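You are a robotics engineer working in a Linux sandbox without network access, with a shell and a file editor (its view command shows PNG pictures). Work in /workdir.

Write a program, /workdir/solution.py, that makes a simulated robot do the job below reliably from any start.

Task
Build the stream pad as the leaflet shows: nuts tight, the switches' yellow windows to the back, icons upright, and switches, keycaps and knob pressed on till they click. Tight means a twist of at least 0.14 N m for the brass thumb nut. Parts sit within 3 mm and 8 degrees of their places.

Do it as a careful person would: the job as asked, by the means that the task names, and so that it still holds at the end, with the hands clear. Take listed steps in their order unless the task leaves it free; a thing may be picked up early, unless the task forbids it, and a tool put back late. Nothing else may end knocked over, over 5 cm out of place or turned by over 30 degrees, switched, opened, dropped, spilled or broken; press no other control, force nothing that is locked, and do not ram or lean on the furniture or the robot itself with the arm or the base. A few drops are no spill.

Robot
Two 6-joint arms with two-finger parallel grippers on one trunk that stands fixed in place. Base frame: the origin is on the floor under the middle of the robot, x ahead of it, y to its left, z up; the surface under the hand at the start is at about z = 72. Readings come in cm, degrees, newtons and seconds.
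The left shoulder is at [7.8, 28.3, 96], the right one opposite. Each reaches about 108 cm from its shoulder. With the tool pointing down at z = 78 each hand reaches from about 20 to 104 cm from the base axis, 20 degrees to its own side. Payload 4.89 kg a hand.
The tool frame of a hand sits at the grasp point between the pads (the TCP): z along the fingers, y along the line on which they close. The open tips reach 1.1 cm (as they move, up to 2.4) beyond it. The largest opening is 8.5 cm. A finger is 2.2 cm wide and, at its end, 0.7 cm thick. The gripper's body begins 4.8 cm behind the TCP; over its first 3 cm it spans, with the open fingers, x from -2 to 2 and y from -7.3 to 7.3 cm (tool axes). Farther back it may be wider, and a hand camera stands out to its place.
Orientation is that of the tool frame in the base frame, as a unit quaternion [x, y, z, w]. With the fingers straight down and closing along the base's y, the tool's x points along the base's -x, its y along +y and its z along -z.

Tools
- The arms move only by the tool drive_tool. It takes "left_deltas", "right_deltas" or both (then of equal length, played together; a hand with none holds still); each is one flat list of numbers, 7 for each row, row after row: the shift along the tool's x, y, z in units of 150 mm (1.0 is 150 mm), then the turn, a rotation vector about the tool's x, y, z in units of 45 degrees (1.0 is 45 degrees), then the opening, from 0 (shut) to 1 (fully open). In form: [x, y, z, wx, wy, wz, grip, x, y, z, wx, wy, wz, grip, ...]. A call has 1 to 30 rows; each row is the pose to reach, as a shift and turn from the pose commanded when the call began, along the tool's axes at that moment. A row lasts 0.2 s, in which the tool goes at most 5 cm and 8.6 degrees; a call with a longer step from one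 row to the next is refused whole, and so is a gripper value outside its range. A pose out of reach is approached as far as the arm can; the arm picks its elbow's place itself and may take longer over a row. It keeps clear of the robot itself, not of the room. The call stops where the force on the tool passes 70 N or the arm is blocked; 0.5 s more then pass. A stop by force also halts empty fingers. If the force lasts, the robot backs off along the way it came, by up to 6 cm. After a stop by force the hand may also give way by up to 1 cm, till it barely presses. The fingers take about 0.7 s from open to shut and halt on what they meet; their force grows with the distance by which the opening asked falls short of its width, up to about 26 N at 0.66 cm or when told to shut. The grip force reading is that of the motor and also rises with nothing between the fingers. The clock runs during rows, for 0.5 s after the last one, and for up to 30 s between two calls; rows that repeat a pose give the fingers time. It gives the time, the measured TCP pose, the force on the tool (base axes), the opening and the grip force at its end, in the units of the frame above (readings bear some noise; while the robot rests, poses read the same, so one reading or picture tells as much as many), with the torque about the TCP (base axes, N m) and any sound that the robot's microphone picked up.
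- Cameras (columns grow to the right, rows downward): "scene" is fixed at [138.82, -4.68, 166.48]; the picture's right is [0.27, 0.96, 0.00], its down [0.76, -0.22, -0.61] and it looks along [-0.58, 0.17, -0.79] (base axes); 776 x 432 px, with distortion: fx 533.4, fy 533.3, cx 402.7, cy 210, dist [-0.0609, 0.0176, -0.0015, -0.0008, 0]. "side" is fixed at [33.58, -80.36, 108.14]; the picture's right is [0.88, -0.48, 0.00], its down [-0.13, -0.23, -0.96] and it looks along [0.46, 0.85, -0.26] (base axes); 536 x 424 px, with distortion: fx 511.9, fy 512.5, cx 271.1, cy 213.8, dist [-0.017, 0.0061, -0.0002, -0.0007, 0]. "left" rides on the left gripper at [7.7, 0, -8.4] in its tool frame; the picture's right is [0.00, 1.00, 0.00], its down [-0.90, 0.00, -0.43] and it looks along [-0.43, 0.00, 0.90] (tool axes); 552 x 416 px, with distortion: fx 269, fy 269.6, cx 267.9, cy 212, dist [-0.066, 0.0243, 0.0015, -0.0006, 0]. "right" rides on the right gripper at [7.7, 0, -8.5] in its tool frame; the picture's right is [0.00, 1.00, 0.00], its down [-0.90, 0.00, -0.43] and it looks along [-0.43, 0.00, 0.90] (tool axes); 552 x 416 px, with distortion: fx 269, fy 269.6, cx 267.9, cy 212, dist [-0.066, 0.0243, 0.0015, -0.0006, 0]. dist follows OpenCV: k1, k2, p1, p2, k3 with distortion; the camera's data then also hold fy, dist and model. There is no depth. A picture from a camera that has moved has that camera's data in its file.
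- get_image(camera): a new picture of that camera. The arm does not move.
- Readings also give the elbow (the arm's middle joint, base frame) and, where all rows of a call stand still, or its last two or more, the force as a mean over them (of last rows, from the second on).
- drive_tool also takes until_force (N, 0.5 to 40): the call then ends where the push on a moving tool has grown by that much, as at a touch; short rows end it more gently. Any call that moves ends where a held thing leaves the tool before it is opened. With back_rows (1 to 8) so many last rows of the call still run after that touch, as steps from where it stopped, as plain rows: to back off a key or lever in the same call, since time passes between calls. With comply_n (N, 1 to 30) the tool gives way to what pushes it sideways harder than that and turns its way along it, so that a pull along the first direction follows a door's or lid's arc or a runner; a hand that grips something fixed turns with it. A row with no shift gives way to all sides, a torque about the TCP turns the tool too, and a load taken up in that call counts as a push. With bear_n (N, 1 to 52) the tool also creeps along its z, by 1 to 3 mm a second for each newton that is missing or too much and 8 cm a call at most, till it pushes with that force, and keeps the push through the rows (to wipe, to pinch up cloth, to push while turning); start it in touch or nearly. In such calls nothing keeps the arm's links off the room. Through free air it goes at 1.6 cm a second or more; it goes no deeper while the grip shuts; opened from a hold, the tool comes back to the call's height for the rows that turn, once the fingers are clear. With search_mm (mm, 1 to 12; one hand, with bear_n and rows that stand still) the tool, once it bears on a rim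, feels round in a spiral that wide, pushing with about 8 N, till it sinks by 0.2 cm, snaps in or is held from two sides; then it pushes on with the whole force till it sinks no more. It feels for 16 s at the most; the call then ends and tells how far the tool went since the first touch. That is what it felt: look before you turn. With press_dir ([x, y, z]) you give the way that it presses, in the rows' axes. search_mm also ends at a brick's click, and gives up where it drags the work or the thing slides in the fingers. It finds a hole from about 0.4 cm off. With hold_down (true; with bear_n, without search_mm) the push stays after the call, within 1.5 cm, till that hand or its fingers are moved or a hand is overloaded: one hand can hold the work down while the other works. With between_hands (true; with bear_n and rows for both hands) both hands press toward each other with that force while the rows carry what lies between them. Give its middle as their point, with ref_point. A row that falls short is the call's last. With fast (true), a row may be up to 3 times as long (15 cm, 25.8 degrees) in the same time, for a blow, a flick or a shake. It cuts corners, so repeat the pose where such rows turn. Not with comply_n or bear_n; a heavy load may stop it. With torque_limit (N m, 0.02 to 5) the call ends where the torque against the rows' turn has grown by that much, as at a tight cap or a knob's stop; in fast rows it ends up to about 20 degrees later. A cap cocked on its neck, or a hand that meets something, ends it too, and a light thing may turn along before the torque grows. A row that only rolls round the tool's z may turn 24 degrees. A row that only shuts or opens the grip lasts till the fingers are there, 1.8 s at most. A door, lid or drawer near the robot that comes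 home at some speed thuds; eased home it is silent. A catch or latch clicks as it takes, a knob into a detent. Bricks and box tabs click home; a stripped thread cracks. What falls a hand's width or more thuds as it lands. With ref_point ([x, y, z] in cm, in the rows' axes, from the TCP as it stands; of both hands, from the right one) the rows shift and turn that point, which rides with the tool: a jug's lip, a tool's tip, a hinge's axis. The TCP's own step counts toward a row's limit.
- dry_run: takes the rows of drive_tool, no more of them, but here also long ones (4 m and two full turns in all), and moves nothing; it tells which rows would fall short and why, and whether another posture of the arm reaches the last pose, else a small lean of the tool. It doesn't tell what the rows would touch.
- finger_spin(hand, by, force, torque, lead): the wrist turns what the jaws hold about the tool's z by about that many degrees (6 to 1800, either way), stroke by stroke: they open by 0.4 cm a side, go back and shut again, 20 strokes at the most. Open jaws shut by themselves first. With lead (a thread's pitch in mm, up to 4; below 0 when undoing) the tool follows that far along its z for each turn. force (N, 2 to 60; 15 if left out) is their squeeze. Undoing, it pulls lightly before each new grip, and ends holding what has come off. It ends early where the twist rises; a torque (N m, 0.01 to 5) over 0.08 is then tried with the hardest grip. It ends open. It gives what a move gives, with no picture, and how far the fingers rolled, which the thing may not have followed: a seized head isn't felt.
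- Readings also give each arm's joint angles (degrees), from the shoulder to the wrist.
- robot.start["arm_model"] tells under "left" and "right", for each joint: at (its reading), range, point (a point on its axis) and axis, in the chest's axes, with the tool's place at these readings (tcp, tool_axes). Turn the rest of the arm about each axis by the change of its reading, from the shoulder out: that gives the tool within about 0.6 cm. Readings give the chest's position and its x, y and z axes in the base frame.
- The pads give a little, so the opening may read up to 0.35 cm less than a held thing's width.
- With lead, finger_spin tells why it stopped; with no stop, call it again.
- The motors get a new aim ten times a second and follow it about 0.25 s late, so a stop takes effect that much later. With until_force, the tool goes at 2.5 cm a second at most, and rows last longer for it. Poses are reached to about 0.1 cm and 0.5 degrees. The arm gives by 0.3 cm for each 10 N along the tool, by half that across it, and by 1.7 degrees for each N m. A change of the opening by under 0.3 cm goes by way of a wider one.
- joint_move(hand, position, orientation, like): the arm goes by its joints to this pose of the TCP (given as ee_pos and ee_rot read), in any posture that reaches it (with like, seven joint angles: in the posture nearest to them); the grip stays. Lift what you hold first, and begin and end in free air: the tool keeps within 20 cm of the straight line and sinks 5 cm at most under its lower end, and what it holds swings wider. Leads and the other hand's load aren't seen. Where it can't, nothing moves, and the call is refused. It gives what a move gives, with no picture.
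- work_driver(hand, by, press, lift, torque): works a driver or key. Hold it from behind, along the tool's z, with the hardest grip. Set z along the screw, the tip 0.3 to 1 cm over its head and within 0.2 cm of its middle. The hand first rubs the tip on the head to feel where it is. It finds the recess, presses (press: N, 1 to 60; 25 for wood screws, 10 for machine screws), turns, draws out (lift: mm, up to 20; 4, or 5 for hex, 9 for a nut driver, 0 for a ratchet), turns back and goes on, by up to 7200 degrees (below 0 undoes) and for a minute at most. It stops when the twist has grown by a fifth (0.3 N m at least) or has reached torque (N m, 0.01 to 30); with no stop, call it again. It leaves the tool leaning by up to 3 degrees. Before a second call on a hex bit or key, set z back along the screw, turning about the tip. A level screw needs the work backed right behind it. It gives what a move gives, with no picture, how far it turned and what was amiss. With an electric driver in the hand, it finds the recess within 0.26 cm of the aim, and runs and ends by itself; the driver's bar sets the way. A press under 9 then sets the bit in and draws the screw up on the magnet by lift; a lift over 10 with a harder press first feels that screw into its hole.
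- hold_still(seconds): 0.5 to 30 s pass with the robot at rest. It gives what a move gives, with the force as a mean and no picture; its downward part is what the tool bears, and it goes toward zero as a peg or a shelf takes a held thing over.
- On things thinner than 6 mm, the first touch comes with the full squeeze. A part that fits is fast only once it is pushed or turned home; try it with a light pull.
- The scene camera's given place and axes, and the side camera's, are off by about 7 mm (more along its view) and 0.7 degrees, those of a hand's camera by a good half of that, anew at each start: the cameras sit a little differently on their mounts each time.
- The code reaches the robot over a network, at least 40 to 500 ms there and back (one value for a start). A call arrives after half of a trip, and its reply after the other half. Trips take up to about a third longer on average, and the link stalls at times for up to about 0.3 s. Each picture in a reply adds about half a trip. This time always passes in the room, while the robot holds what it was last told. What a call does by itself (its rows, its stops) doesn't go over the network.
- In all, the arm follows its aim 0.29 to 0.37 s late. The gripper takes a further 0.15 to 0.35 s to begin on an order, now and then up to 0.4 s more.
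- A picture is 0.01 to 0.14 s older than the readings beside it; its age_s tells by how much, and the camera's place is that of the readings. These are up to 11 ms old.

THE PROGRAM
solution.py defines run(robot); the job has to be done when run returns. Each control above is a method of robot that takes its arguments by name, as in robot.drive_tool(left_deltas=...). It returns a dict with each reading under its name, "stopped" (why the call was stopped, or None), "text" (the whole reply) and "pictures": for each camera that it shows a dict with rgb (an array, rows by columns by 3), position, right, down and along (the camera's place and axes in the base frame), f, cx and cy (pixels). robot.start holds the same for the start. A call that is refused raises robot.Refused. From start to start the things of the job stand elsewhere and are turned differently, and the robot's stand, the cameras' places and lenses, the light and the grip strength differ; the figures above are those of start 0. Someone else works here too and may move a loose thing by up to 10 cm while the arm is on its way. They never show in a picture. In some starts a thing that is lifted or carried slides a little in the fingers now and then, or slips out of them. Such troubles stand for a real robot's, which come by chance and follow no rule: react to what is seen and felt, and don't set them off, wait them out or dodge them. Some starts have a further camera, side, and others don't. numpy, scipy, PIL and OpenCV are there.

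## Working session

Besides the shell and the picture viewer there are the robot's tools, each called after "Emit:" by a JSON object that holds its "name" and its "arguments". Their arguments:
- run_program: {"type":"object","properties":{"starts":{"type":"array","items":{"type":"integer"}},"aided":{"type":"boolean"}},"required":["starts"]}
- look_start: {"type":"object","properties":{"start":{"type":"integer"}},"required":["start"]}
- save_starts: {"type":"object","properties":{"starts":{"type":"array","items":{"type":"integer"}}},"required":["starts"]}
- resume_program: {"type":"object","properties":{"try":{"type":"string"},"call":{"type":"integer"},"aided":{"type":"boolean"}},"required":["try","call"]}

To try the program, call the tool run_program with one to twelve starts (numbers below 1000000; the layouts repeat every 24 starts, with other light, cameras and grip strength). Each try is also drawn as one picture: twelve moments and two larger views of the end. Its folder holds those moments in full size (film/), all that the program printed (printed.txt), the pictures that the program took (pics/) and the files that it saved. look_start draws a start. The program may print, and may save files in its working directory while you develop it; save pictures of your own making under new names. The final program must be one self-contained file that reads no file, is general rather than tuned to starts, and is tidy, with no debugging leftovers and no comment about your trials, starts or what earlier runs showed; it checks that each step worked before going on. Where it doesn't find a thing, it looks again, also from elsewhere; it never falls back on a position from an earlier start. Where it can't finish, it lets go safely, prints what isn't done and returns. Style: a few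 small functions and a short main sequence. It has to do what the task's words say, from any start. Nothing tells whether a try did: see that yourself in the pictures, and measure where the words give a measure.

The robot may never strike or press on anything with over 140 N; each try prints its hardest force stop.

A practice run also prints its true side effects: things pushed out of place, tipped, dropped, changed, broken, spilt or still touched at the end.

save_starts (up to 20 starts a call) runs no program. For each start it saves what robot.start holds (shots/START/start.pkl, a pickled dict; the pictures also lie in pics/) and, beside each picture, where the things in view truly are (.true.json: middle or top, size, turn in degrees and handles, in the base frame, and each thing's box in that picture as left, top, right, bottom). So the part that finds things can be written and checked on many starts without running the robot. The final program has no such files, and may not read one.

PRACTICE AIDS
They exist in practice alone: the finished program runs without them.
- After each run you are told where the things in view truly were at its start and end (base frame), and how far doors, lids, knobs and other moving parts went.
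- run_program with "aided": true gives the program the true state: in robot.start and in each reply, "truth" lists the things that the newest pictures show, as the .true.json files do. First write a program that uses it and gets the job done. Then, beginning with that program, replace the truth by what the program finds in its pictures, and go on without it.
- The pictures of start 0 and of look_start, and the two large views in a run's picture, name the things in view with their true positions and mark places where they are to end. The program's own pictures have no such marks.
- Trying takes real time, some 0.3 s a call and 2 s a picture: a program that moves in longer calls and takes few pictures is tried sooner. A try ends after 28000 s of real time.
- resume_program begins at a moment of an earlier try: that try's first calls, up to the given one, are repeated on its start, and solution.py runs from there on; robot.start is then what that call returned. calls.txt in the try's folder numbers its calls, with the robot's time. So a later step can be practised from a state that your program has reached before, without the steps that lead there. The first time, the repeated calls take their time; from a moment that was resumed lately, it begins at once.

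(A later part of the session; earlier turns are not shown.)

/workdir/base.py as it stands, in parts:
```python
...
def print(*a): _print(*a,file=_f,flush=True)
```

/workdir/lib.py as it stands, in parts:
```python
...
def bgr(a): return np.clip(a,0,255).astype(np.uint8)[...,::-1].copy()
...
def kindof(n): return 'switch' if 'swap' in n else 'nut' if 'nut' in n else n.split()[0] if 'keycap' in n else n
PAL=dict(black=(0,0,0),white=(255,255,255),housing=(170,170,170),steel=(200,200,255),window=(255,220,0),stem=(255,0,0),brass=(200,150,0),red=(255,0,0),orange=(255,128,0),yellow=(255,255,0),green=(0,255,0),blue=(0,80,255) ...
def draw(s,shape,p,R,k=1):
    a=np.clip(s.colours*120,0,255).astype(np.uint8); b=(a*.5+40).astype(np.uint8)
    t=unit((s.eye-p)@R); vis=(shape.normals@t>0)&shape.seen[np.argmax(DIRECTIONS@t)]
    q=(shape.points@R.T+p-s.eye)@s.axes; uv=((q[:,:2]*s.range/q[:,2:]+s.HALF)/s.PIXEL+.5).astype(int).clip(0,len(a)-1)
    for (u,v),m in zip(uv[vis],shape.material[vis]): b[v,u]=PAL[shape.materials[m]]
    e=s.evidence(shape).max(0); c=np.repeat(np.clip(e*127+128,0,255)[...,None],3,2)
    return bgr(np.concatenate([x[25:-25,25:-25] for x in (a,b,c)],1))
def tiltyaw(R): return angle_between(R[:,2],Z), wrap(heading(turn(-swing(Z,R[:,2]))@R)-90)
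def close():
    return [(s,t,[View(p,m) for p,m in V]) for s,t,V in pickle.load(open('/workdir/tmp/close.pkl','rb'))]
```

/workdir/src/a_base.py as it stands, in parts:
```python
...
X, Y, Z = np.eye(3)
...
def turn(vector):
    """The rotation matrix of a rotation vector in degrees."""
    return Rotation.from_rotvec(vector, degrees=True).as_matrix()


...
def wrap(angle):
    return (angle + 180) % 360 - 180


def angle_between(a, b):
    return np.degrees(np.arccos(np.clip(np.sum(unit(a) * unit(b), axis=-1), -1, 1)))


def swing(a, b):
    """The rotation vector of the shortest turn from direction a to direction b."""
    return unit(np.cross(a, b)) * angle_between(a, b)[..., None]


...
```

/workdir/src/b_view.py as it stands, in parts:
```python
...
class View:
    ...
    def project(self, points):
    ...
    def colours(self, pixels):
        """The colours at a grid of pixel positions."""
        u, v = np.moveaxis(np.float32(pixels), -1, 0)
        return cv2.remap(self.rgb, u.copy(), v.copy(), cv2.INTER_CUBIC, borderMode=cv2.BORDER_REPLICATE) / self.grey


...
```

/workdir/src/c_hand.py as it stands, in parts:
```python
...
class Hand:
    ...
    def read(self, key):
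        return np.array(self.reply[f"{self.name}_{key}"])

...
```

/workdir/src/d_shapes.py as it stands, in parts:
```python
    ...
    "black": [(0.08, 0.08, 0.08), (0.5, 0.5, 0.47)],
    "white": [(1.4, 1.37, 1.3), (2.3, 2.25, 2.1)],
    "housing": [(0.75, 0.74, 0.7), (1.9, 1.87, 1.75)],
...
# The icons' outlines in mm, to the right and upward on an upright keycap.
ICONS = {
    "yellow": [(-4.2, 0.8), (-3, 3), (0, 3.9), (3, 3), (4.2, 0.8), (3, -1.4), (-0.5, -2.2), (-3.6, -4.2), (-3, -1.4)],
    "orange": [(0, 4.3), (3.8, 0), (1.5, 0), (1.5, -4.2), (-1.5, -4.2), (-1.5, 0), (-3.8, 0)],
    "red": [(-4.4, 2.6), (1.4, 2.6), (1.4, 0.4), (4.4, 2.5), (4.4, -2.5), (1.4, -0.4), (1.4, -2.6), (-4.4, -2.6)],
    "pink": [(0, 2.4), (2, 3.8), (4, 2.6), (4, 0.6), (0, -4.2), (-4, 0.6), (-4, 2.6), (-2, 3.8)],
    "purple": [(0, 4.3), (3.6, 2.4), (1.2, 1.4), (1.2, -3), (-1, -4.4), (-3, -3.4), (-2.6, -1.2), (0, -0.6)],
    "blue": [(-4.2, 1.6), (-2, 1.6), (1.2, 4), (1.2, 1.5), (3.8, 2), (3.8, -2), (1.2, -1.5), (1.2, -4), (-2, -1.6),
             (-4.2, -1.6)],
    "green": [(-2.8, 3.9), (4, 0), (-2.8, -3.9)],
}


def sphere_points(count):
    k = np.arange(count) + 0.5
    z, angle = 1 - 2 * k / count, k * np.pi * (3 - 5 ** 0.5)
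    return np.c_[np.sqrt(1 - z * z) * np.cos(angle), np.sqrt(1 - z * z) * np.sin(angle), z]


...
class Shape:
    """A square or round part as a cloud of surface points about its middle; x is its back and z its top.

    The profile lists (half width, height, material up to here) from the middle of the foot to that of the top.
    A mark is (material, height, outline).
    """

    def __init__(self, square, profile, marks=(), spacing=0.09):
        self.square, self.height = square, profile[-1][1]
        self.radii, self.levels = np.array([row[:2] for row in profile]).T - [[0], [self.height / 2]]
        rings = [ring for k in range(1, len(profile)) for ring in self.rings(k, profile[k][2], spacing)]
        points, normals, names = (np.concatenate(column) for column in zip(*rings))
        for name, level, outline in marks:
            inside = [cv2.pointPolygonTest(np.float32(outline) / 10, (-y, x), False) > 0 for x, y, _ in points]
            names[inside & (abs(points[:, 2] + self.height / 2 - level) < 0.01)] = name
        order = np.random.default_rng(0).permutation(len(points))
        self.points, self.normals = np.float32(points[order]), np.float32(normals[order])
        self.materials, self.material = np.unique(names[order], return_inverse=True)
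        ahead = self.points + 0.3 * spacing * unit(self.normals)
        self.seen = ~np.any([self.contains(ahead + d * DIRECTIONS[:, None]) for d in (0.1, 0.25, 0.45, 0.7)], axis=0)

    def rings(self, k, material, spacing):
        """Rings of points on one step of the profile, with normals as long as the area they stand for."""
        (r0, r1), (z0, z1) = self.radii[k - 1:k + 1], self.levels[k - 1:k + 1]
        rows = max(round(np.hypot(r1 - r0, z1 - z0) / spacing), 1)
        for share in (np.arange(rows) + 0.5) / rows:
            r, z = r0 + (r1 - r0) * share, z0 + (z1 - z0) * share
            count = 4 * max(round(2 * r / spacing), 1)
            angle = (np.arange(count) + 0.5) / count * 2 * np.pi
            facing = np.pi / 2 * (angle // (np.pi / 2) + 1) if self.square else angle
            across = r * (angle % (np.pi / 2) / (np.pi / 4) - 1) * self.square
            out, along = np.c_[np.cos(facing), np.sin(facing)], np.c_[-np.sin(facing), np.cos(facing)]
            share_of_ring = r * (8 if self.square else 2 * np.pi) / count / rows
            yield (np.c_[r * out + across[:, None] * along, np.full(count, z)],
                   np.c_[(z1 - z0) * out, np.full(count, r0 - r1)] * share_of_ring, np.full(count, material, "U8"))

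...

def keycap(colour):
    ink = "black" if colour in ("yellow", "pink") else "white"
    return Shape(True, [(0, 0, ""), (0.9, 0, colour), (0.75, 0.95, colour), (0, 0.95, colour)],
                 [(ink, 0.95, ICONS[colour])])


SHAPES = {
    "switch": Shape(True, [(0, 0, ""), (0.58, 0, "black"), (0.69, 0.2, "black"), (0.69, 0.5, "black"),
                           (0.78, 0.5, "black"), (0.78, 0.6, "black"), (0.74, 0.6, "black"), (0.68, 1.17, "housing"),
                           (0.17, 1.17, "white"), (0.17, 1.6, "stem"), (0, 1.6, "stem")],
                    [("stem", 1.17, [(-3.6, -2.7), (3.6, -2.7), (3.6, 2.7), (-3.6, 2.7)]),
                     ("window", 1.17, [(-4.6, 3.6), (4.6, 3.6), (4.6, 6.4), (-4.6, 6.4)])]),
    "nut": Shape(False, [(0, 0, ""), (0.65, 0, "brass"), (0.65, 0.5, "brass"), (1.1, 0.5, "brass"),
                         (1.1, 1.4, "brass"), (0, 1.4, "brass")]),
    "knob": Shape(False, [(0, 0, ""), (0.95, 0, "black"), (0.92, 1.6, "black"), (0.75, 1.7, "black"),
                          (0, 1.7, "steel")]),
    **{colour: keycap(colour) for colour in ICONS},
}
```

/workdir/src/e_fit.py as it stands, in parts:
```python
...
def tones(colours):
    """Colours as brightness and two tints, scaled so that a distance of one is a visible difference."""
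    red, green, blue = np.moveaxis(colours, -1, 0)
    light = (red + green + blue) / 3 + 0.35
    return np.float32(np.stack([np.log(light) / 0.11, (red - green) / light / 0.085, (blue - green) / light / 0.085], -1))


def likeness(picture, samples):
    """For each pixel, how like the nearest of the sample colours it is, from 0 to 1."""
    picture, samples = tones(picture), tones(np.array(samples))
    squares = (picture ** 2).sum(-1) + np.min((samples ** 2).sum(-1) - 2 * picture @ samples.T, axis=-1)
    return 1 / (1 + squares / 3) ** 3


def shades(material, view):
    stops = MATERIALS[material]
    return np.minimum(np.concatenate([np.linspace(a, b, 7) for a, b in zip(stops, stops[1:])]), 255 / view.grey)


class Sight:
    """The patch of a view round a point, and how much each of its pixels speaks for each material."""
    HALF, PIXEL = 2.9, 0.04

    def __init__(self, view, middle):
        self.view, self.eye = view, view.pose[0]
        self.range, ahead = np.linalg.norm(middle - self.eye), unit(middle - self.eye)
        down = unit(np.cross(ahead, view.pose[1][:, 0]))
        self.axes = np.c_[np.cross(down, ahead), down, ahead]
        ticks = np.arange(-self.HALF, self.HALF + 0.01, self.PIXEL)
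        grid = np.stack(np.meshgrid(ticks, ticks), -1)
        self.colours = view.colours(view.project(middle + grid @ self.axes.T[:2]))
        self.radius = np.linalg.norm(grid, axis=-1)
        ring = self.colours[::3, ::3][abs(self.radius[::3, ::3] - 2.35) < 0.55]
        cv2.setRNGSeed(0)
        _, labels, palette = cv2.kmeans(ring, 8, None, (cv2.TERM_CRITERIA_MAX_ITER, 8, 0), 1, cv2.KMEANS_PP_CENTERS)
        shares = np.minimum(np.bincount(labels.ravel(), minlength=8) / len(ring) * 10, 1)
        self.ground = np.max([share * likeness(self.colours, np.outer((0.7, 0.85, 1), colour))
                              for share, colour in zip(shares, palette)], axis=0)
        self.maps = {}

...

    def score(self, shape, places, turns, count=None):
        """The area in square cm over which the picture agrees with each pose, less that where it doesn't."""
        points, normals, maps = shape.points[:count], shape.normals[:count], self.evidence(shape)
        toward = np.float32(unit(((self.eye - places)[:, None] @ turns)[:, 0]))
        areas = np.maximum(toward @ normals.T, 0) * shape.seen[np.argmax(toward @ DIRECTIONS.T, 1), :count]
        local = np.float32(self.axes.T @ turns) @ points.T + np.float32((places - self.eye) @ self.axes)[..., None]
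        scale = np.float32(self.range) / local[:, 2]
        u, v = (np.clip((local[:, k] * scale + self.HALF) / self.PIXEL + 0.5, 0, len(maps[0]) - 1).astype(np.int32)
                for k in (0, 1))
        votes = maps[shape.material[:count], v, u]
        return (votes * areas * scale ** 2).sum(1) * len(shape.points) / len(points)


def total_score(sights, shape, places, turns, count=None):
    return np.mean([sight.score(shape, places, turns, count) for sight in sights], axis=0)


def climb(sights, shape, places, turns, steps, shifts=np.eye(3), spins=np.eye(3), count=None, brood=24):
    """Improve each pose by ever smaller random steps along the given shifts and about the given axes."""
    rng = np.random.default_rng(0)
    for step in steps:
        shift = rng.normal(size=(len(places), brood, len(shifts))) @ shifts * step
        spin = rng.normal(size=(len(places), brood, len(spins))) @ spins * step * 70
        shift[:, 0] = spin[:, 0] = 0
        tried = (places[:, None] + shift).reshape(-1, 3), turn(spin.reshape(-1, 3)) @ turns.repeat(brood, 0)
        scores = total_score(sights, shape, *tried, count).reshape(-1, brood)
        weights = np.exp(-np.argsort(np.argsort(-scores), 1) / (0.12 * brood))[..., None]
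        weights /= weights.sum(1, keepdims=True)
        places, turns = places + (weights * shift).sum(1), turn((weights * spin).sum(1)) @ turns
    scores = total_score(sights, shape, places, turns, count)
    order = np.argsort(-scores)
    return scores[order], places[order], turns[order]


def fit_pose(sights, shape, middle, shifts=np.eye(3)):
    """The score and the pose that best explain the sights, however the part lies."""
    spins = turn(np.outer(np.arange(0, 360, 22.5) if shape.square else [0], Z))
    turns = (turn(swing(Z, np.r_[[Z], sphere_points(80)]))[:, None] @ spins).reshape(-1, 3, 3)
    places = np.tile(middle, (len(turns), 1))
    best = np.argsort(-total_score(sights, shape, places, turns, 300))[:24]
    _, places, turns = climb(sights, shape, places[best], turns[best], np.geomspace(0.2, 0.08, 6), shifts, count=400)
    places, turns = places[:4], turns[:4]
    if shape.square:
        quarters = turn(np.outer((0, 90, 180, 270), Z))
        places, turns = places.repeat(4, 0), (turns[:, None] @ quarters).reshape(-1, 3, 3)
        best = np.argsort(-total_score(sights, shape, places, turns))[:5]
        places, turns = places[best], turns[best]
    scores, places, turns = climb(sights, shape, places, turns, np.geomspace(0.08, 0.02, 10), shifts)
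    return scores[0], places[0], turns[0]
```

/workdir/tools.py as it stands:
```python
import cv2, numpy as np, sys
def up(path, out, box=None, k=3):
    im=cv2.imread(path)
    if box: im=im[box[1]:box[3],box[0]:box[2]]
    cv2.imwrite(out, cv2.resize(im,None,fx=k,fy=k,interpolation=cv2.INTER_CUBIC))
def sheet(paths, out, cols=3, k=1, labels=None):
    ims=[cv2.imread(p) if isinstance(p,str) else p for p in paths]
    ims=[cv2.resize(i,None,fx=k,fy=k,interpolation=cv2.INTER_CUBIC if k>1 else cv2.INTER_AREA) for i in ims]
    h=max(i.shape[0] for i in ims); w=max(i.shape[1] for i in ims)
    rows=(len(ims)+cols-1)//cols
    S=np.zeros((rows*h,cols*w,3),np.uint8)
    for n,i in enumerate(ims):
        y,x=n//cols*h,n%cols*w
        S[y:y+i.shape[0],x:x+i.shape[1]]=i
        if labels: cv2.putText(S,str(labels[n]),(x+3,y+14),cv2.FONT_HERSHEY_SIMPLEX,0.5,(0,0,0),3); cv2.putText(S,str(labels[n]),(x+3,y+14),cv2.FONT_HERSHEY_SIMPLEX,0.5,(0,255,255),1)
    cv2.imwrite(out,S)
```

View /workdir/tmp/a.png

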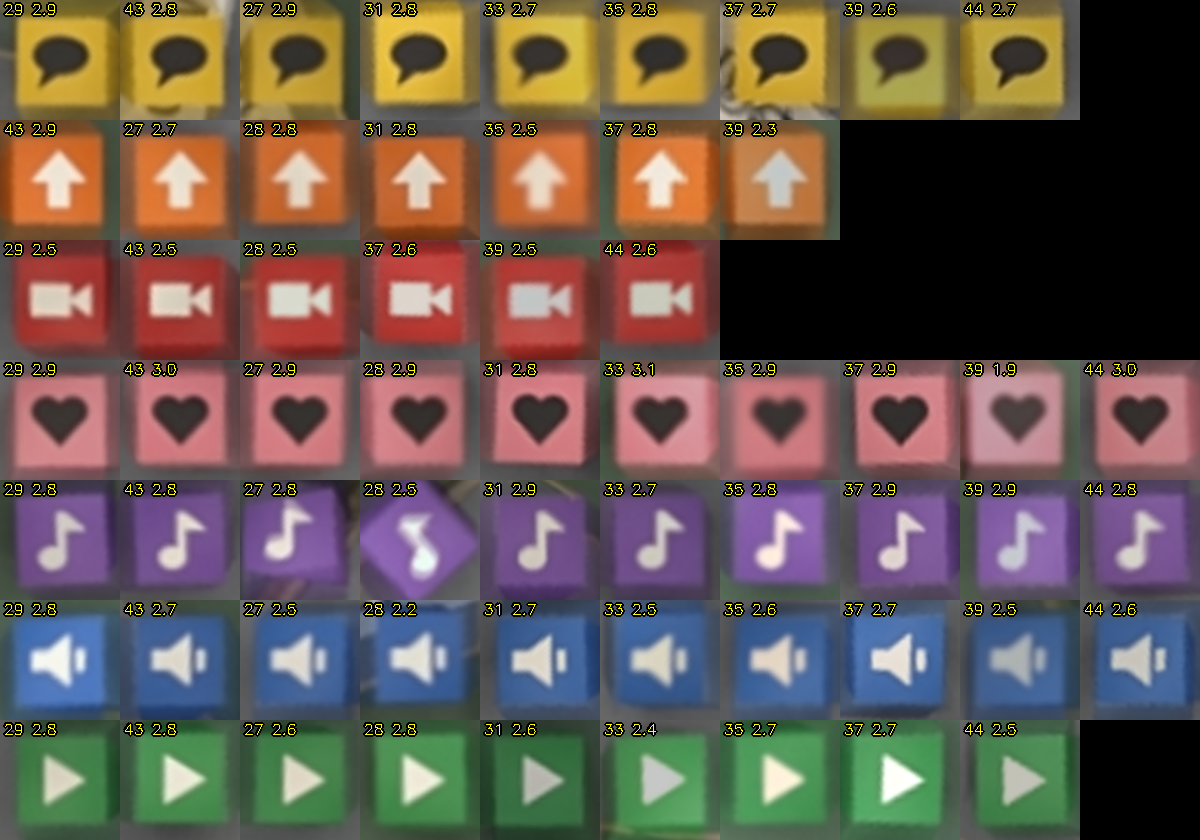

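```bash
cd /workdir && cat > t14.py <<'E'
from lib import *
C=close(); ims=[];lab=[]
g=np.arange(-150,151)*0.00666667
u,v=np.meshgrid(g,g)
for k in list(ICONS)+['switch','nut','knob']:
    A=[]
    for s,t,V in C:
        if kindof(t['name'])!=k or t['tilt']>3: continue
        c=np.array(t['centre']); S=[Sight(x,c) for x in V]; sc,p,R=fit_pose(S,SHAPES[k],c)
        if t['tilt']==0: R=turn((t['yaw']+90)*Z)
        elif angle_between(R[:,2],Z)>10 and k!='knob': continue
        else: R=turn(-swing(Z,R[:,2]))@R
        if k in('switch','nut'): p=c
        h={'switch':.37,'nut':.7,'knob':.85}.get(k,.475); f=1.4 if k in('nut','knob') else 1
        P=p+np.stack([-v*f,-u*f,0*u+h],-1)@R.T
        A+=[x.colours(x.project(P)) for x in V]
    a=bgr(np.median(A,0)*110)
    for m in range(-10,11,2):
        q=150+m*15; a[q,::3]=255 if m else (0,0,255); a[::3,q]=255 if m else (0,0,255)
    if k in ICONS: cv2.polylines(a,[np.int32(np.array(ICONS[k])*(15,-15)+150)],True,(255,255,0))
    ims.append(a); lab.append(k)
sheet(ims,'tmp/a.png',4,1,lab)
E
python3 t14.py
```

```text
(no output)
```

View /workdir/tmp/a.png

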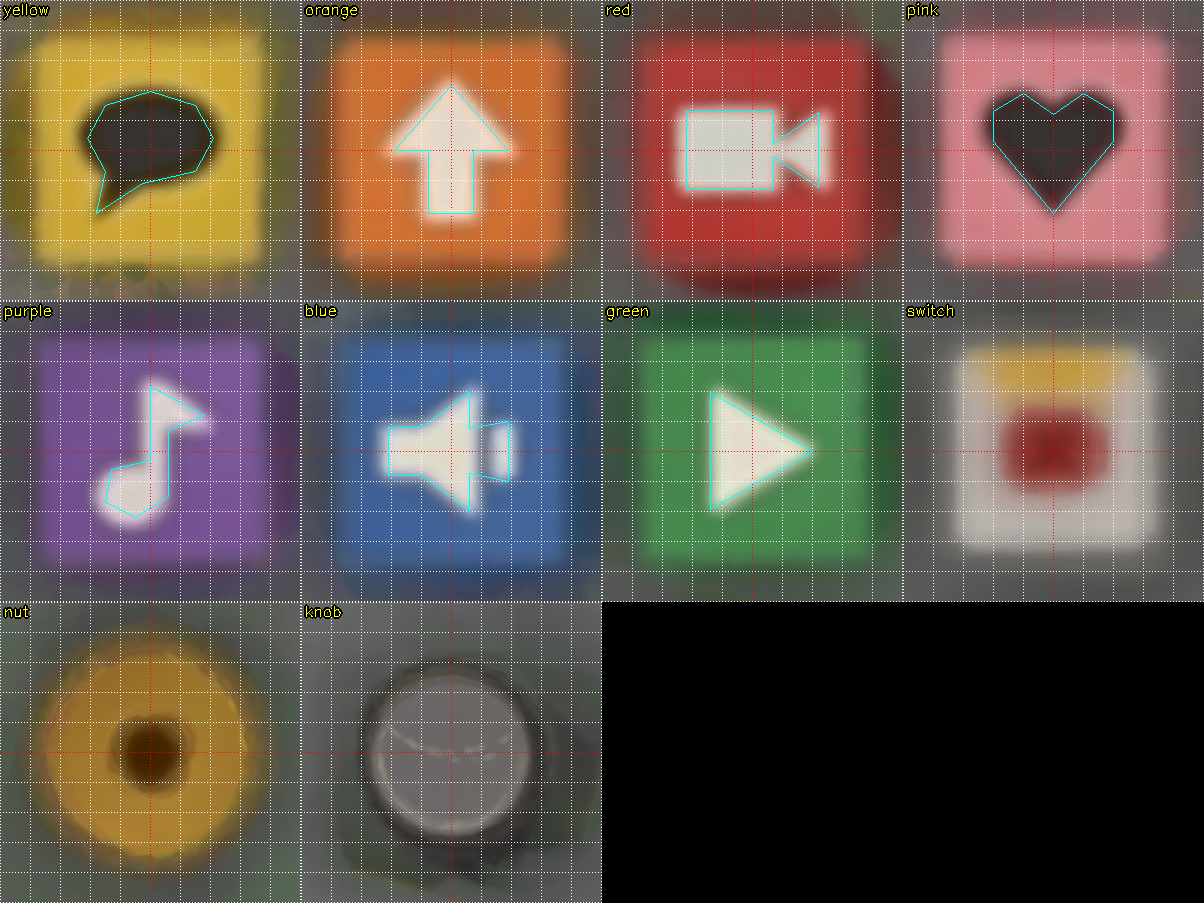

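```bash
cd /workdir && cat > t15.py <<'E'
from lib import *
C=close(); ims=[];lab=[]
for k,n in(('nut',10),('knob',9),('switch',11)):
    L=[x for x in C if kindof(x[1]['name'])==k]
    L=[x for x in L if x[1]['tilt']>3]+[x for x in L if x[1]['tilt']<=3][::2 if k=='nut' else 1 if k=='knob' else 9]
    for s,t,V in L[:n]:
        c=np.array(t['centre']); S=[Sight(x,c) for x in V]
        ims.append(bgr(np.concatenate([x.colours[28:-28,28:-28]*125 for x in S],1))); lab.append(f"{s} {t['tilt']}")
sheet(ims,'tmp/a.png',5,1.45,lab)
E
python3 t15.py
```

```text
(no output)
```

View /workdir/tmp/a.png

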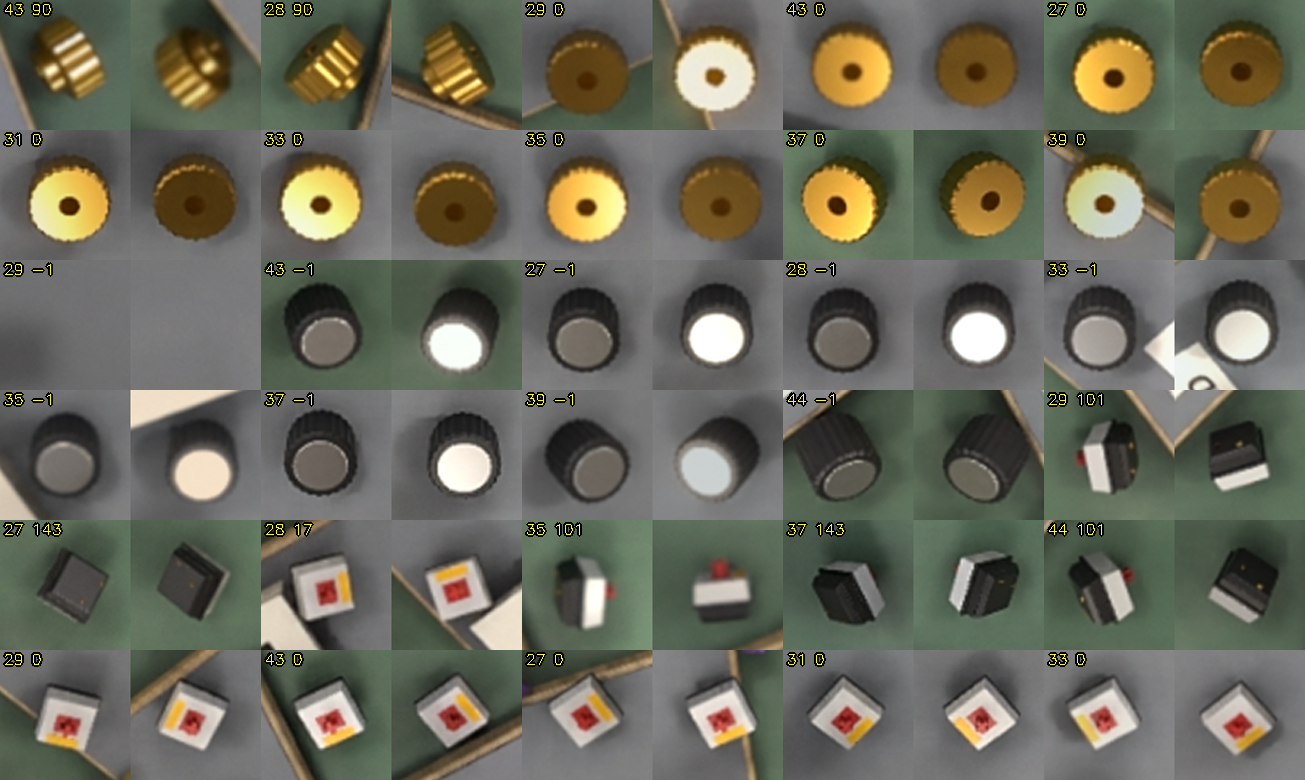

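```bash
cd /workdir && python3 - <<'E'
import re
s=open('src/d_shapes.py').read()
a=s.index('ICONS = {'); b=s.index('def sphere_points')
s=s[:a]+'''ICONS = {
    "yellow": [(-4.7, 1), (-3.4, 3.4), (0, 4.3), (3.4, 3.4), (4.7, 1), (3.4, -1.4), (-0.8, -2.4), (-3.8, -4.6), (-3.2, -1.5)],
    "orange": [(0, 5), (4.4, -0.2), (1.7, -0.2), (1.7, -4.7), (-1.7, -4.7), (-1.7, -0.2), (-4.4, -0.2)],
    "red": [(-4.9, 2.8), (1.6, 2.8), (1.8, 0.4), (5, 2.9), (5, -2.9), (1.8, -0.4), (1.6, -2.8), (-4.9, -2.8)],
    "pink": [(0, 3), (2.2, 4.3), (4.4, 3), (4.6, 0.8), (0, -4.7), (-4.6, 0.8), (-4.4, 3), (-2.2, 4.3)],
    "purple": [(-0.4, 5), (4, 2.6), (4, 1.4), (1.1, 1.6), (1.1, -3.4), (-1.3, -5), (-3.7, -3.4), (-3, -1), (-0.4, -0.5)],
    "blue": [(-4.8, 1.7), (-2, 1.7), (1.7, 4.6), (1.7, 1), (4.3, 2), (4.3, -2), (1.7, -1), (1.7, -4.6), (-2, -1.7), (-4.8, -1.7)],
    "green": [(-3, 4.4), (4.6, 0), (-3, -4.4)],
}


'''+s[b:]
s=s.replace('''    A mark is (material, height, outline).
    """

    def __init__(self, square, profile, marks=(), spacing=0.09):''','''    A mark is (material, height, outline); a rim is (half width, height, facing up or down) and shows as an edge.
    """

    def __init__(self, square, profile, rims, marks=(), spacing=0.09):''')
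s=s.replace('''        rings = [ring for k in range(1, len(profile)) for ring in self.rings(k, profile[k][2], spacing)]
''','''        steps = list(zip(profile, profile[1:])) + [((r + up * 0.04, z), (r - up * 0.04, z, "edge")) for r, z, up in rims]
        rings = [ring for step in steps for ring in self.rings(*step, spacing)]
''')
s=s.replace('''names[inside & (abs(points[:, 2] + self.height / 2 - level) < 0.01)] = name''','''names[inside & (abs(points[:, 2] + self.height / 2 - level) < 0.01) & (names != "edge")] = name''')
s=s.replace('''    def rings(self, k, material, spacing):''','''    def rings(self, start, end, spacing):''')
s=s.replace('''        (r0, r1), (z0, z1) = self.radii[k - 1:k + 1], self.levels[k - 1:k + 1]
''','''        (r0, z0, *_), (r1, z1, material) = start, end
''')
s=s.replace("r, z = r0 + (r1 - r0) * share, z0 + (z1 - z0) * share","r, z = r0 + (r1 - r0) * share, z0 + (z1 - z0) * share - self.height / 2")
a=s.index('def keycap')
s=s[:a]+'''def keycap(colour):
    ink = "black" if colour in ("yellow", "pink") else "white"
    return Shape(True, [(0, 0, ""), (0.9, 0, colour), (0.76, 0.95, colour), (0, 0.95, colour)],
                 [(0.76, 0.95, 1), (0.9, 0, -1)], [(ink, 0.95, ICONS[colour])])


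SHAPES = {
    "switch": Shape(True, [(0, 0, ""), (0.58, 0, "black"), (0.69, 0.2, "black"), (0.69, 0.5, "black"),
                           (0.78, 0.5, "black"), (0.78, 0.6, "black"), (0.74, 0.6, "black"), (0.68, 1.17, "housing"),
                           (0.17, 1.17, "white"), (0.17, 1.6, "stem"), (0, 1.6, "stem")], [(0.68, 1.17, 1)],
                    [("stem", 1.17, [(-3.6, -2.8), (3.6, -2.8), (3.6, 2.8), (-3.6, 2.8)]),
                     ("window", 1.17, [(-4.8, 3.8), (4.8, 3.8), (4.8, 6.8), (-4.8, 6.8)])]),
    "nut": Shape(False, [(0, 0, ""), (0.65, 0, "brass"), (0.65, 0.5, "brass"), (1.1, 0.5, "brass"),
                         (1.1, 1.4, "brass"), (0, 1.4, "brass")],
                 [(1.07, 1.4, 1), (0.27, 1.4, 1), (0.65, 0, -1), (1.07, 0.5, -1)]),
    "knob": Shape(False, [(0, 0, ""), (0.95, 0, "black"), (0.92, 1.6, "black"), (0.75, 1.7, "black"),
                          (0, 1.7, "steel")], [(0.75, 1.7, 1)]),
    **{colour: keycap(colour) for colour in ICONS},
}
'''
open('src/d_shapes.py','w').write(s)
s=open('src/e_fit.py').read()
a=s.index('        self.maps = {}'); b=s.index('    def score(')
s=s[:a]+'''        slope = np.linalg.norm(np.gradient(cv2.GaussianBlur(tones(self.colours), (0, 0), 1), axis=(0, 1)), axis=(0, 3))
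        self.edges = EW * (slope / (slope + E0) - E1)
        self.maps = {}

    def evidence(self, shape):
        if shape not in self.maps:
            likes = {name: likeness(self.colours, shades(name, self.view)) for name in shape.materials if name != "edge"}
            likeliest = np.max([self.ground, *likes.values()], axis=0) + 0.03
            votes = [(likes[name] - self.ground) / likeliest if name in likes else self.edges for name in shape.materials]
            self.maps[shape] = np.float32([cv2.GaussianBlur(vote, (0, 0), 0.9) for vote in votes])
        return self.maps[shape]

'''+s[b:]
s=s.replace('class Sight:','EW, E0, E1 = 6, 0.6, 0.3\n\n\nclass Sight:')
open('src/e_fit.py','w').write(s)
E
cat > t9.py <<'E'
from lib import *
import lib
if len(sys.argv)>1: lib.EW,lib.E0,lib.E1=map(float,sys.argv[1:4])
ims=[];lab=[];E={};rng=np.random.default_rng(1)
for s,t,V in close():
    k=kindof(t['name']); c=np.array(t['centre']); sh=SHAPES[k]
    if (s,k)==('29','knob'): continue
    S=[Sight(v,c+rng.normal(size=3)*.1) for v in V]; sc,p,R=fit_pose(S,sh,c+rng.normal(size=3)*.15); ti,ya=tiltyaw(R)
    tt=max(t['tilt'],0); known=t['tilt']>=0
    fl=72.9 if c[2]-sh.height/2>72.5 else 72
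    su,pu,Ru=climb(S,sh,np.r_[p[:2],fl+sh.height/2][None],(turn(-swing(Z,R[:,2]))@R)[None],np.geomspace(.1,.02,8),np.eye(3)[:2],Z[None])
    bad=abs(ti-tt)>10 or (known and k!='nut' and tt<50 and abs(wrap(ya-t['yaw']))>6) or (known and np.linalg.norm(p-c)>.3)
    if tt==0 and not bad: E.setdefault(k if k in('switch','nut','knob') else 'cap',[]).append([sc,*((p-c)*known),abs(ti-tt),su[0]/sc,*((pu[0]-c)*known)[:2]])
    if bad or tt:
        print('BAD' if bad else '   ',s,k,len(V),'sc %.2f up %.2f'%(sc,su[0]/sc),p-c,'tilt %.0f/%d yaw %.0f/%d'%(ti,t['tilt'],ya,t['yaw']))
    if bad: ims.append(np.concatenate([draw(x,sh,p,R) for x in S],0)); lab.append(f'{s} {k}')
for k,e in E.items(): e=np.array(e); print(k,len(e),'mean',e.mean(0),'sd',e.std(0),'min score %.2f up %.2f'%(e[:,0].min(),e[:,5].min()))
if ims: sheet(ims[:15],'tmp/a.png',4,1.1,lab)
E
time python3 t9.py
```

```text
    29 switch 2 sc 1.57 up 0.16 [ 0.09 -0.07  0.06] tilt 99/101 yaw -28/-117
    29 orange 2 sc 3.49 up 0.59 [ 0.06 -0.09 -0.19] tilt 26/29 yaw 145/142
BAD 43 nut 2 sc 4.47 up 0.96 [-0.02 -0.   -0.15] tilt 10/0 yaw -81/139Traceback (most recent call last):
  File "/workdir/t9.py", line 16, in <module>
    if bad: ims.append(np.concatenate([draw(x,sh,p,R) for x in S],0)); lab.append(f'{s} {k}')
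                                       ~~~~^^^^^^^^^^
  File "/workdir/lib.py", line 27, in draw
    for (u,v),m in zip(uv[vis],shape.material[vis]): b[v,u]=PAL[shape.materials[m]]
                                                            ~~~^^^^^^^^^^^^^^^^^^^^
KeyError: np.str_('edge')

real	0m6.805s
user	0m11.643s
sys	0m0.410s
```

```bash
cd /workdir && sed -i 's/PAL=dict(/PAL=dict(edge=(0,255,255),/' lib.py && export OMP_NUM_THREADS=1 && time python3 t9.py
```

```text
    29 switch 2 sc 1.57 up 0.16 [ 0.09 -0.07  0.06] tilt 99/101 yaw -28/-117
    29 orange 2 sc 3.49 up 0.59 [ 0.06 -0.09 -0.19] tilt 26/29 yaw 145/142
BAD 43 nut 2 sc 4.47 up 0.96 [-0.02 -0.   -0.15] tilt 10/0 yaw -81/139
BAD 43 nut 2 sc 2.60 up 0.74 [0.11 0.02 0.  ] tilt 145/90 yaw 167/-84
    27 red 2 sc 3.53 up 0.68 [-0.1  -0.02  0.04] tilt 32/32 yaw 111/112
    27 switch 2 sc 1.84 up -0.02 [-0.12  0.1  -0.06] tilt 144/143 yaw -32/42
BAD 27 purple 2 sc 3.80 up 0.58 [ 0.24 -0.09  0.47] tilt 30/-1 yaw 35/0
    28 switch 2 sc 1.44 up 0.75 [ 0.12 -0.01  0.03] tilt 16/17 yaw 69/69
BAD 28 switch 2 sc -0.21 up 1.05 [ 0.2   0.22 -0.24] tilt 71/0 yaw -62/-70
BAD 28 purple 2 sc 3.28 up 0.54 [ 0.61 -0.43  0.63] tilt 20/-1 yaw -4/0
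    28 yellow 2 sc 3.70 up 0.67 [ 0.09 -0.1   0.13] tilt 23/23 yaw -128/-126
    28 nut 2 sc 2.69 up 0.80 [ 0.17 -0.11 -0.02] tilt 88/90 yaw -67/56
    31 red 2 sc 3.42 up 0.77 [-0.05  0.01  0.02] tilt 44/46 yaw -166/-167
BAD 31 nut 2 sc 4.30 up 1.01 [0.04 0.04 0.42] tilt 173/0 yaw -74/135
    33 orange 2 sc 3.84 up 0.64 [ 0.07 -0.11  0.12] tilt 39/41 yaw 101/99
    33 red 2 sc 2.55 up 0.63 [ 0.04 -0.08 -0.  ] tilt 42/43 yaw 172/171
BAD 33 nut 2 sc 4.10 up 1.05 [0.02 0.02 0.45] tilt 147/0 yaw -37/69
BAD 35 switch 2 sc -1.42 up 1.90 [ 0.14 -0.15 -0.47] tilt 72/0 yaw -152/-116
BAD 35 switch 2 sc 1.03 up 0.92 [0.16 0.03 0.08] tilt 14/0 yaw -169/-169
    35 switch 2 sc 1.27 up 0.24 [0.05 0.13 0.18] tilt 96/101 yaw 157/159
BAD 35 red 2 sc 2.70 up 0.54 [-0.1   0.1  -0.03] tilt 176/41 yaw 158/101
    37 switch 2 sc 2.17 up 0.29 [-0.07  0.14 -0.  ] tilt 142/143 yaw -81/11
BAD 39 pink 2 sc 2.66 up 0.81 [ 0.02  0.01 -0.41] tilt 168/-1 yaw 47/0
BAD 39 switch 2 sc -0.28 up 1.42 [ 0.14 -0.25 -0.07] tilt 58/0 yaw -9/12
    39 green 2 sc 3.25 up 0.65 [ 0.09 -0.07  0.1 ] tilt 30/34 yaw -100/-100
BAD 44 switch 2 sc -1.98 up 1.56 [ 0.14  0.12 -0.65] tilt 107/0 yaw 80/-22
BAD 44 orange 2 sc 2.03 up 0.79 [-0.08  0.1   0.3 ] tilt 14/99 yaw -156/97
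BAD 44 knob 2 sc 3.22 up 0.54 [-0.3  -0.05  0.51] tilt 32/-1 yaw -83/0
    44 switch 2 sc 1.63 up 0.15 [-0.08  0.04  0.11] tilt 96/101 yaw 61/-34
cap 58 mean [ 3.56 -0.   -0.01  0.02  2.59  0.98 -0.   -0.  ] sd [0.18 0.07 0.04 0.04 0.82 0.01 0.06 0.04] min score 2.96 up 0.94
switch 59 mean [ 2.1  -0.01 -0.03  0.02  2.56  0.98 -0.01 -0.02] sd [0.34 0.1  0.06 0.05 1.93 0.03 0.09 0.06] min score 1.10 up 0.87
nut 15 mean [ 4.55  0.05 -0.01 -0.08  4.32  0.98  0.   -0.  ] sd [0.34 0.08 0.07 0.06 1.45 0.02 0.07 0.06] min score 3.76 up 0.94
knob 7 mean [3.03 0.   0.   0.   2.15 0.98 0.   0.  ] sd [0.83 0.   0.   0.   0.78 0.01 0.   0.  ] min score 1.73 up 0.97
real	0m25.458s
user	0m23.938s
sys	0m1.650s
```

View /workdir/tmp/a.png

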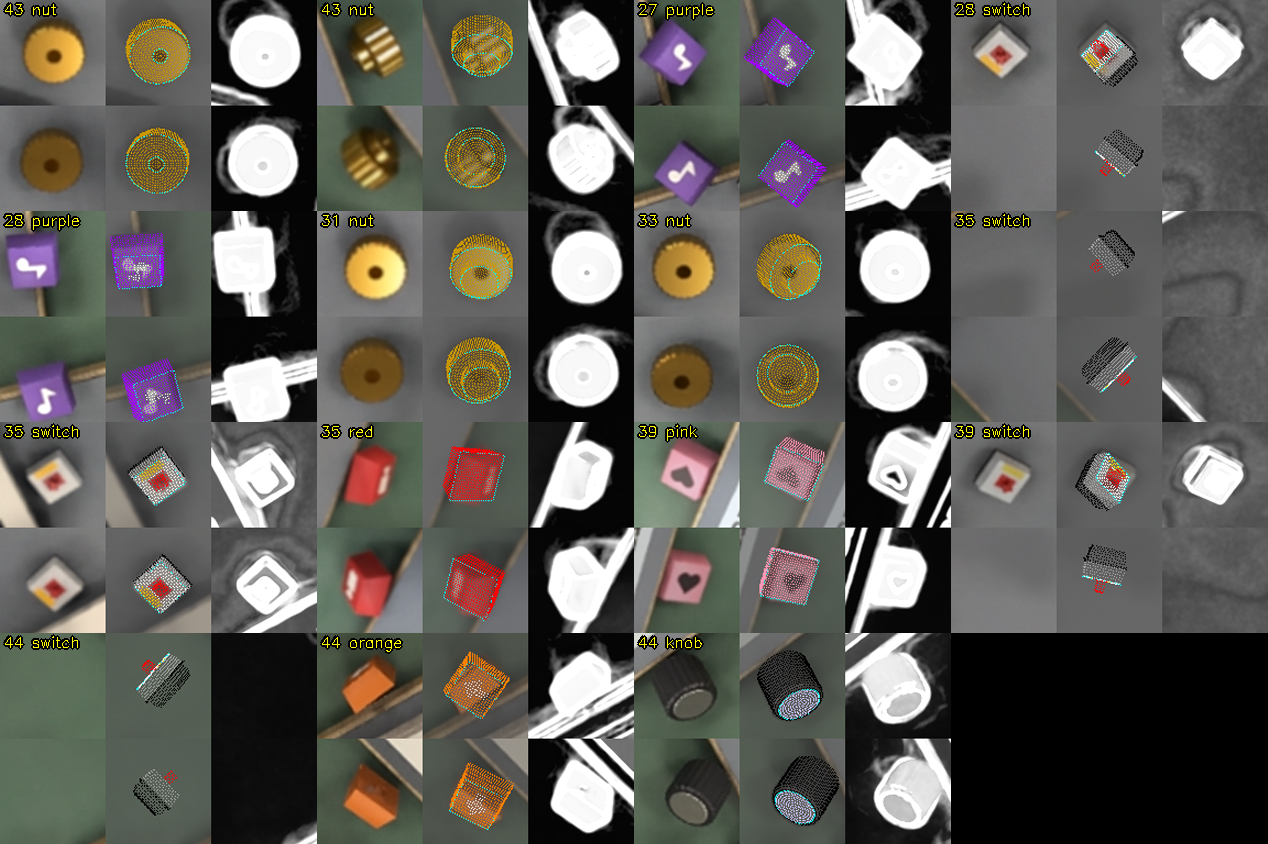

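```bash
cd /workdir && python3 - <<'E'
s=open('src/e_fit.py').read()
s=s.replace("self.edges = EW * (slope / (slope + E0) - E1)","self.edges = EW * (slope - cv2.GaussianBlur(slope, (0, 0), E1)) / (cv2.GaussianBlur(slope, (0, 0), E1) + E0)")
s=s.replace("EW, E0, E1 = 6, 0.6, 0.3","EW, E0, E1 = 4, 0.3, 4")
a=s.index('def fit_pose')
s=s[:a]+'''def best_quarter(sights, shape, places, turns):
    """The poses, each turned about its own z by the number of right angles that fits best."""
    turns = turns[:, None] @ turn(np.outer((0, 90, 180, 270), Z))
    scores = total_score(sights, shape, places.repeat(4, 0), turns.reshape(-1, 3, 3)).reshape(-1, 4)
    return places, turns[np.arange(len(places)), scores.argmax(1)]


def fit_upright(sights, shape, middle):
    """The score and the pose that best explain the sights if the part stands upright at that height."""
    turns = turn(np.outer(np.arange(0, 90, 15), Z))
    places = np.tile(middle, (len(turns), 1))
    _, places, turns = climb(sights, shape, places, turns, np.geomspace(0.3, 0.08, 6), (X, Y), (Z,), 400)
    poses = best_quarter(sights, shape, places[:3], turns[:3])
    return [column[0] for column in climb(sights, shape, *poses, np.geomspace(0.08, 0.015, 8), (X, Y), (Z,))]


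def fit_pose(sights, shape, middle, shifts=(X, Y, Z)):
    """The score and the pose that best explain the sights, however the part lies."""
    tops = turn(swing(Z, np.r_[[Z], sphere_points(60)]))
    turns = tops[:, None] @ turn(np.outer(np.arange(0, 360, 22.5) if shape.square else [0], Z))
    places = np.tile(middle, (len(tops), 1))
    scores = total_score(sights, shape, places.repeat(turns.shape[1], 0), turns.reshape(-1, 3, 3), 300)
    turns = turns[np.arange(len(tops)), scores.reshape(len(tops), -1).argmax(1)]
    _, places, turns = climb(sights, shape, places, turns, np.geomspace(0.25, 0.1, 6), shifts, count=300)
    poses = best_quarter(sights, shape, places[:16], turns[:16])
    _, places, turns = climb(sights, shape, *poses, np.geomspace(0.1, 0.05, 5), shifts)
    poses = best_quarter(sights, shape, places[:3], turns[:3])
    return [column[0] for column in climb(sights, shape, *poses, np.geomspace(0.05, 0.015, 8), shifts)]
'''
s=s.replace("shifts=np.eye(3), spins=np.eye(3), count","shifts=(X, Y, Z), spins=(X, Y, Z), count")
open('src/e_fit.py','w').write(s)
s=open('src/d_shapes.py').read()
s=s.replace('''    "white": [''','''    "ink": [(0.1, 0.1, 0.1), (0.5, 0.47, 0.42), (0.8, 0.65, 0.62)],
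    "white": [''').replace('ink = "black" if','ink = "ink" if')
open('src/d_shapes.py','w').write(s)
s=open('t9.py').read()
s=s.replace("    if (s,k)==('29','knob'): continue","    if (s,k)==('29','knob') or (s,*np.round(c[:2])) in [('28',73,-26),('35',71,-29),('39',92,-1),('44',90,-34),('44',90,-35)]: continue")
s=s.replace("su,pu,Ru=climb(S,sh,np.r_[p[:2],fl+sh.height/2][None],(turn(-swing(Z,R[:,2]))@R)[None],np.geomspace(.1,.02,8),np.eye(3)[:2],Z[None])","su,pu,Ru=[[x] for x in fit_upright(S,sh,np.r_[c[:2]+rng.normal(size=2)*.2,fl+sh.height/2])]\n    if t['tilt']==0 and k!='nut' and abs(wrap(tiltyaw(Ru[0])[1]-t['yaw']))>5: print('UPYAW',s,k,tiltyaw(Ru[0])[1],t['yaw'])")
s=s.replace("if bad or tt:","if bad:").replace("    bad=abs(ti-tt)>10","    if t['tilt']<0 and su[0]/sc<.85: tt=ti\n    if tt: E.setdefault('tilted',[]).append([sc,*((p-c)*known),abs(ti-tt),-su[0]/sc])\n    bad=abs(ti-tt)>10")
open('t9.py','w').write(s)
E
sed -i 's/PAL=dict(/PAL=dict(ink=(0,0,0),/' lib.py; export OMP_NUM_THREADS=1; (python3 t9.py 2.5 0.3 4 > tmp/o2 &  time python3 t9.py; wait; cat tmp/o2)
```

```text
BAD 35 switch 2 sc 0.83 up 0.83 [0.14 0.04 0.09] tilt 10/0 yaw -169/-169
cap 59 mean [ 3.39 -0.01 -0.01  0.01  1.66  0.98  0.   -0.01] sd [0.24 0.07 0.04 0.04 0.79 0.02 0.06 0.04] min score 2.66 up 0.91
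switch 59 mean [ 1.99 -0.02 -0.03  0.03  1.94  0.97 -0.01 -0.03] sd [0.38 0.1  0.06 0.05 1.6  0.03 0.09 0.06] min score 0.76 up 0.85
tilted 20 mean [ 2.59  0.01 -0.01  0.04  1.47 -0.45] sd [0.76 0.08 0.07 0.11 1.22 0.21] min score 1.10 up -0.69
nut 18 mean [ 4.58  0.04 -0.02 -0.08  3.4   0.96 -0.   -0.  ] sd [0.28 0.07 0.07 0.05 1.2  0.03 0.07 0.07] min score 4.08 up 0.92
knob 7 mean [3.08 0.   0.   0.   1.57 0.99 0.   0.  ] sd [0.77 0.   0.   0.   0.77 0.02 0.   0.  ] min score 1.80 up 0.94
BAD 35 switch 2 sc 0.60 up 0.83 [0.14 0.03 0.1 ] tilt 10/0 yaw -170/-169
BAD 35 switch 2 sc 0.66 up 0.97 [0.11 0.03 0.09] tilt 10/0 yaw -167/-166
cap 59 mean [ 3.14 -0.   -0.01  0.01  1.57  0.98  0.   -0.01] sd [0.22 0.07 0.04 0.04 0.76 0.01 0.06 0.04] min score 2.41 up 0.93
switch 58 mean [ 1.75 -0.02 -0.03  0.03  1.92  0.97 -0.01 -0.03] sd [0.32 0.09 0.06 0.05 1.36 0.03 0.09 0.06] min score 0.70 up 0.86
tilted 20 mean [ 2.46  0.01 -0.    0.04  1.74 -0.44] sd [0.68 0.08 0.08 0.1  1.38 0.24] min score 0.89 up -0.71
nut 18 mean [ 4.04  0.04 -0.01 -0.09  3.22  0.97 -0.   -0.  ] sd [0.25 0.08 0.08 0.06 1.71 0.02 0.07 0.07] min score 3.53 up 0.93
knob 7 mean [2.75 0.   0.   0.   1.9  0.98 0.   0.  ] sd [0.79 0.   0.   0.   0.86 0.01 0.   0.  ] min score 1.42 up 0.95
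real	0m51.259s
user	0m45.338s
sys	0m5.496s
```

```bash
cd /workdir && sed -i 's/self.edges = EW \* (slope - cv2.GaussianBlur(slope, (0, 0), E1)) \/ (cv2.GaussianBlur(slope, (0, 0), E1) + E0)/usual = cv2.GaussianBlur(slope, (0, 0), 4)\n        self.edges = 4 * (slope - usual) \/ (usual + 0.3)/; /^EW, E0/,+2d' src/e_fit.py && cat > t16.py <<'E'
from lib import *
E={};M={}
for s,t,V in close():
    k=kindof(t['name']); c=np.array(t['centre']); sh=SHAPES[k]
    if t['tilt']!=0: continue
    fl=72.9 if c[2]-sh.height/2>72.5 else 72
    S=[Sight(v,c) for v in V]; sc,p,R=fit_upright(S,sh,np.r_[c[:2],fl+sh.height/2])
    if sc<.5: continue
    d=[fit_upright([x],sh,p)[1]-p for x in S]
    E.setdefault((s,np.round(V[0].mount[2],2)),[]).append([*(p-c)[:2],np.linalg.norm(d[0]-d[-1])])
    if k=='switch':
        m=[]
        for j in range(len(sh.materials)):
            n=sh.normals.copy(); sh.normals=n*(sh.material==j)[:,None]; m.append(total_score(S,sh,p[None],R[None])[0]); sh.normals=n
        M.setdefault(s,[]).append(m)
for k,e in E.items(): print(k,len(e),np.mean(e,0),np.std(e,0))
print(SHAPES['switch'].materials)
for k,e in M.items(): print(k,np.mean(e,0))
E
python3 t16.py
```

```text
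('29', np.float64(-0.05)) 10 [ 0.08 -0.04  0.05] [0.01 0.01 0.01]
('29', np.float64(-0.31)) 1 [-0.01 -0.04  0.12] [0. 0. 0.]
('43', np.float64(0.1)) 11 [-0.12 -0.01  0.06] [0.01 0.02 0.02]
('43', np.float64(0.24)) 1 [-0.11  0.08  0.13] [0. 0. 0.]
('27', np.float64(0.21)) 11 [-0.12 -0.01  0.03] [0.01 0.03 0.01]
('28', np.float64(-0.84)) 7 [ 0.08 -0.07  0.04] [0.01 0.03 0.02]
('28', np.float64(-0.58)) 2 [ 0.02 -0.08  0.07] [0.02 0.01 0.  ]
('31', np.float64(0.72)) 11 [-0.07  0.02  0.05] [0.02 0.03 0.02]
('31', np.float64(-0.24)) 1 [-0.02  0.04  0.11] [0. 0. 0.]
('33', np.float64(-0.42)) 9 [ 0.12 -0.09  0.04] [0.01 0.01 0.02]
('33', np.float64(-0.73)) 2 [ 0.03 -0.12  0.05] [0. 0. 0.]
('35', np.float64(0.41)) 6 [0.1  0.06 0.07] [0.01 0.01 0.01]
('35', np.float64(1.25)) 4 [0.06 0.01 0.07] [0.02 0.01 0.02]
('37', np.float64(-0.25)) 7 [0.01 0.08 0.05] [0.02 0.01 0.03]
('37', np.float64(0.73)) 5 [0.02 0.05 0.07] [0.   0.01 0.03]
('39', np.float64(-0.31)) 4 [ 0.1  -0.1   0.04] [0.01 0.01 0.02]
('39', np.float64(-0.29)) 7 [ 0.01 -0.1   0.08] [0.01 0.   0.03]
('44', np.float64(-0.57)) 6 [-0.1  -0.02  0.06] [0.01 0.01 0.02]
('44', np.float64(-0.22)) 4 [-0.04  0.07  0.03] [0.02 0.03 0.02]
['black' 'edge' 'housing' 'stem' 'white' 'window']
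29 [0.09 0.61 0.01 0.23 0.67 0.16]
43 [0.08 0.72 0.08 0.24 0.69 0.19]
27 [0.07 0.73 0.07 0.24 0.82 0.18]
28 [0.04 0.68 0.06 0.26 0.75 0.2 ]
31 [0.1  0.72 0.03 0.23 0.77 0.17]
33 [0.01 0.65 0.16 0.25 0.73 0.19]
35 [-0.14  0.45  0.02  0.2   0.5   0.16]
37 [0.04 0.69 0.19 0.26 0.69 0.17]
39 [0.03 0.66 0.11 0.23 0.69 0.15]
44 [0.06 0.67 0.04 0.25 0.66 0.18]
```

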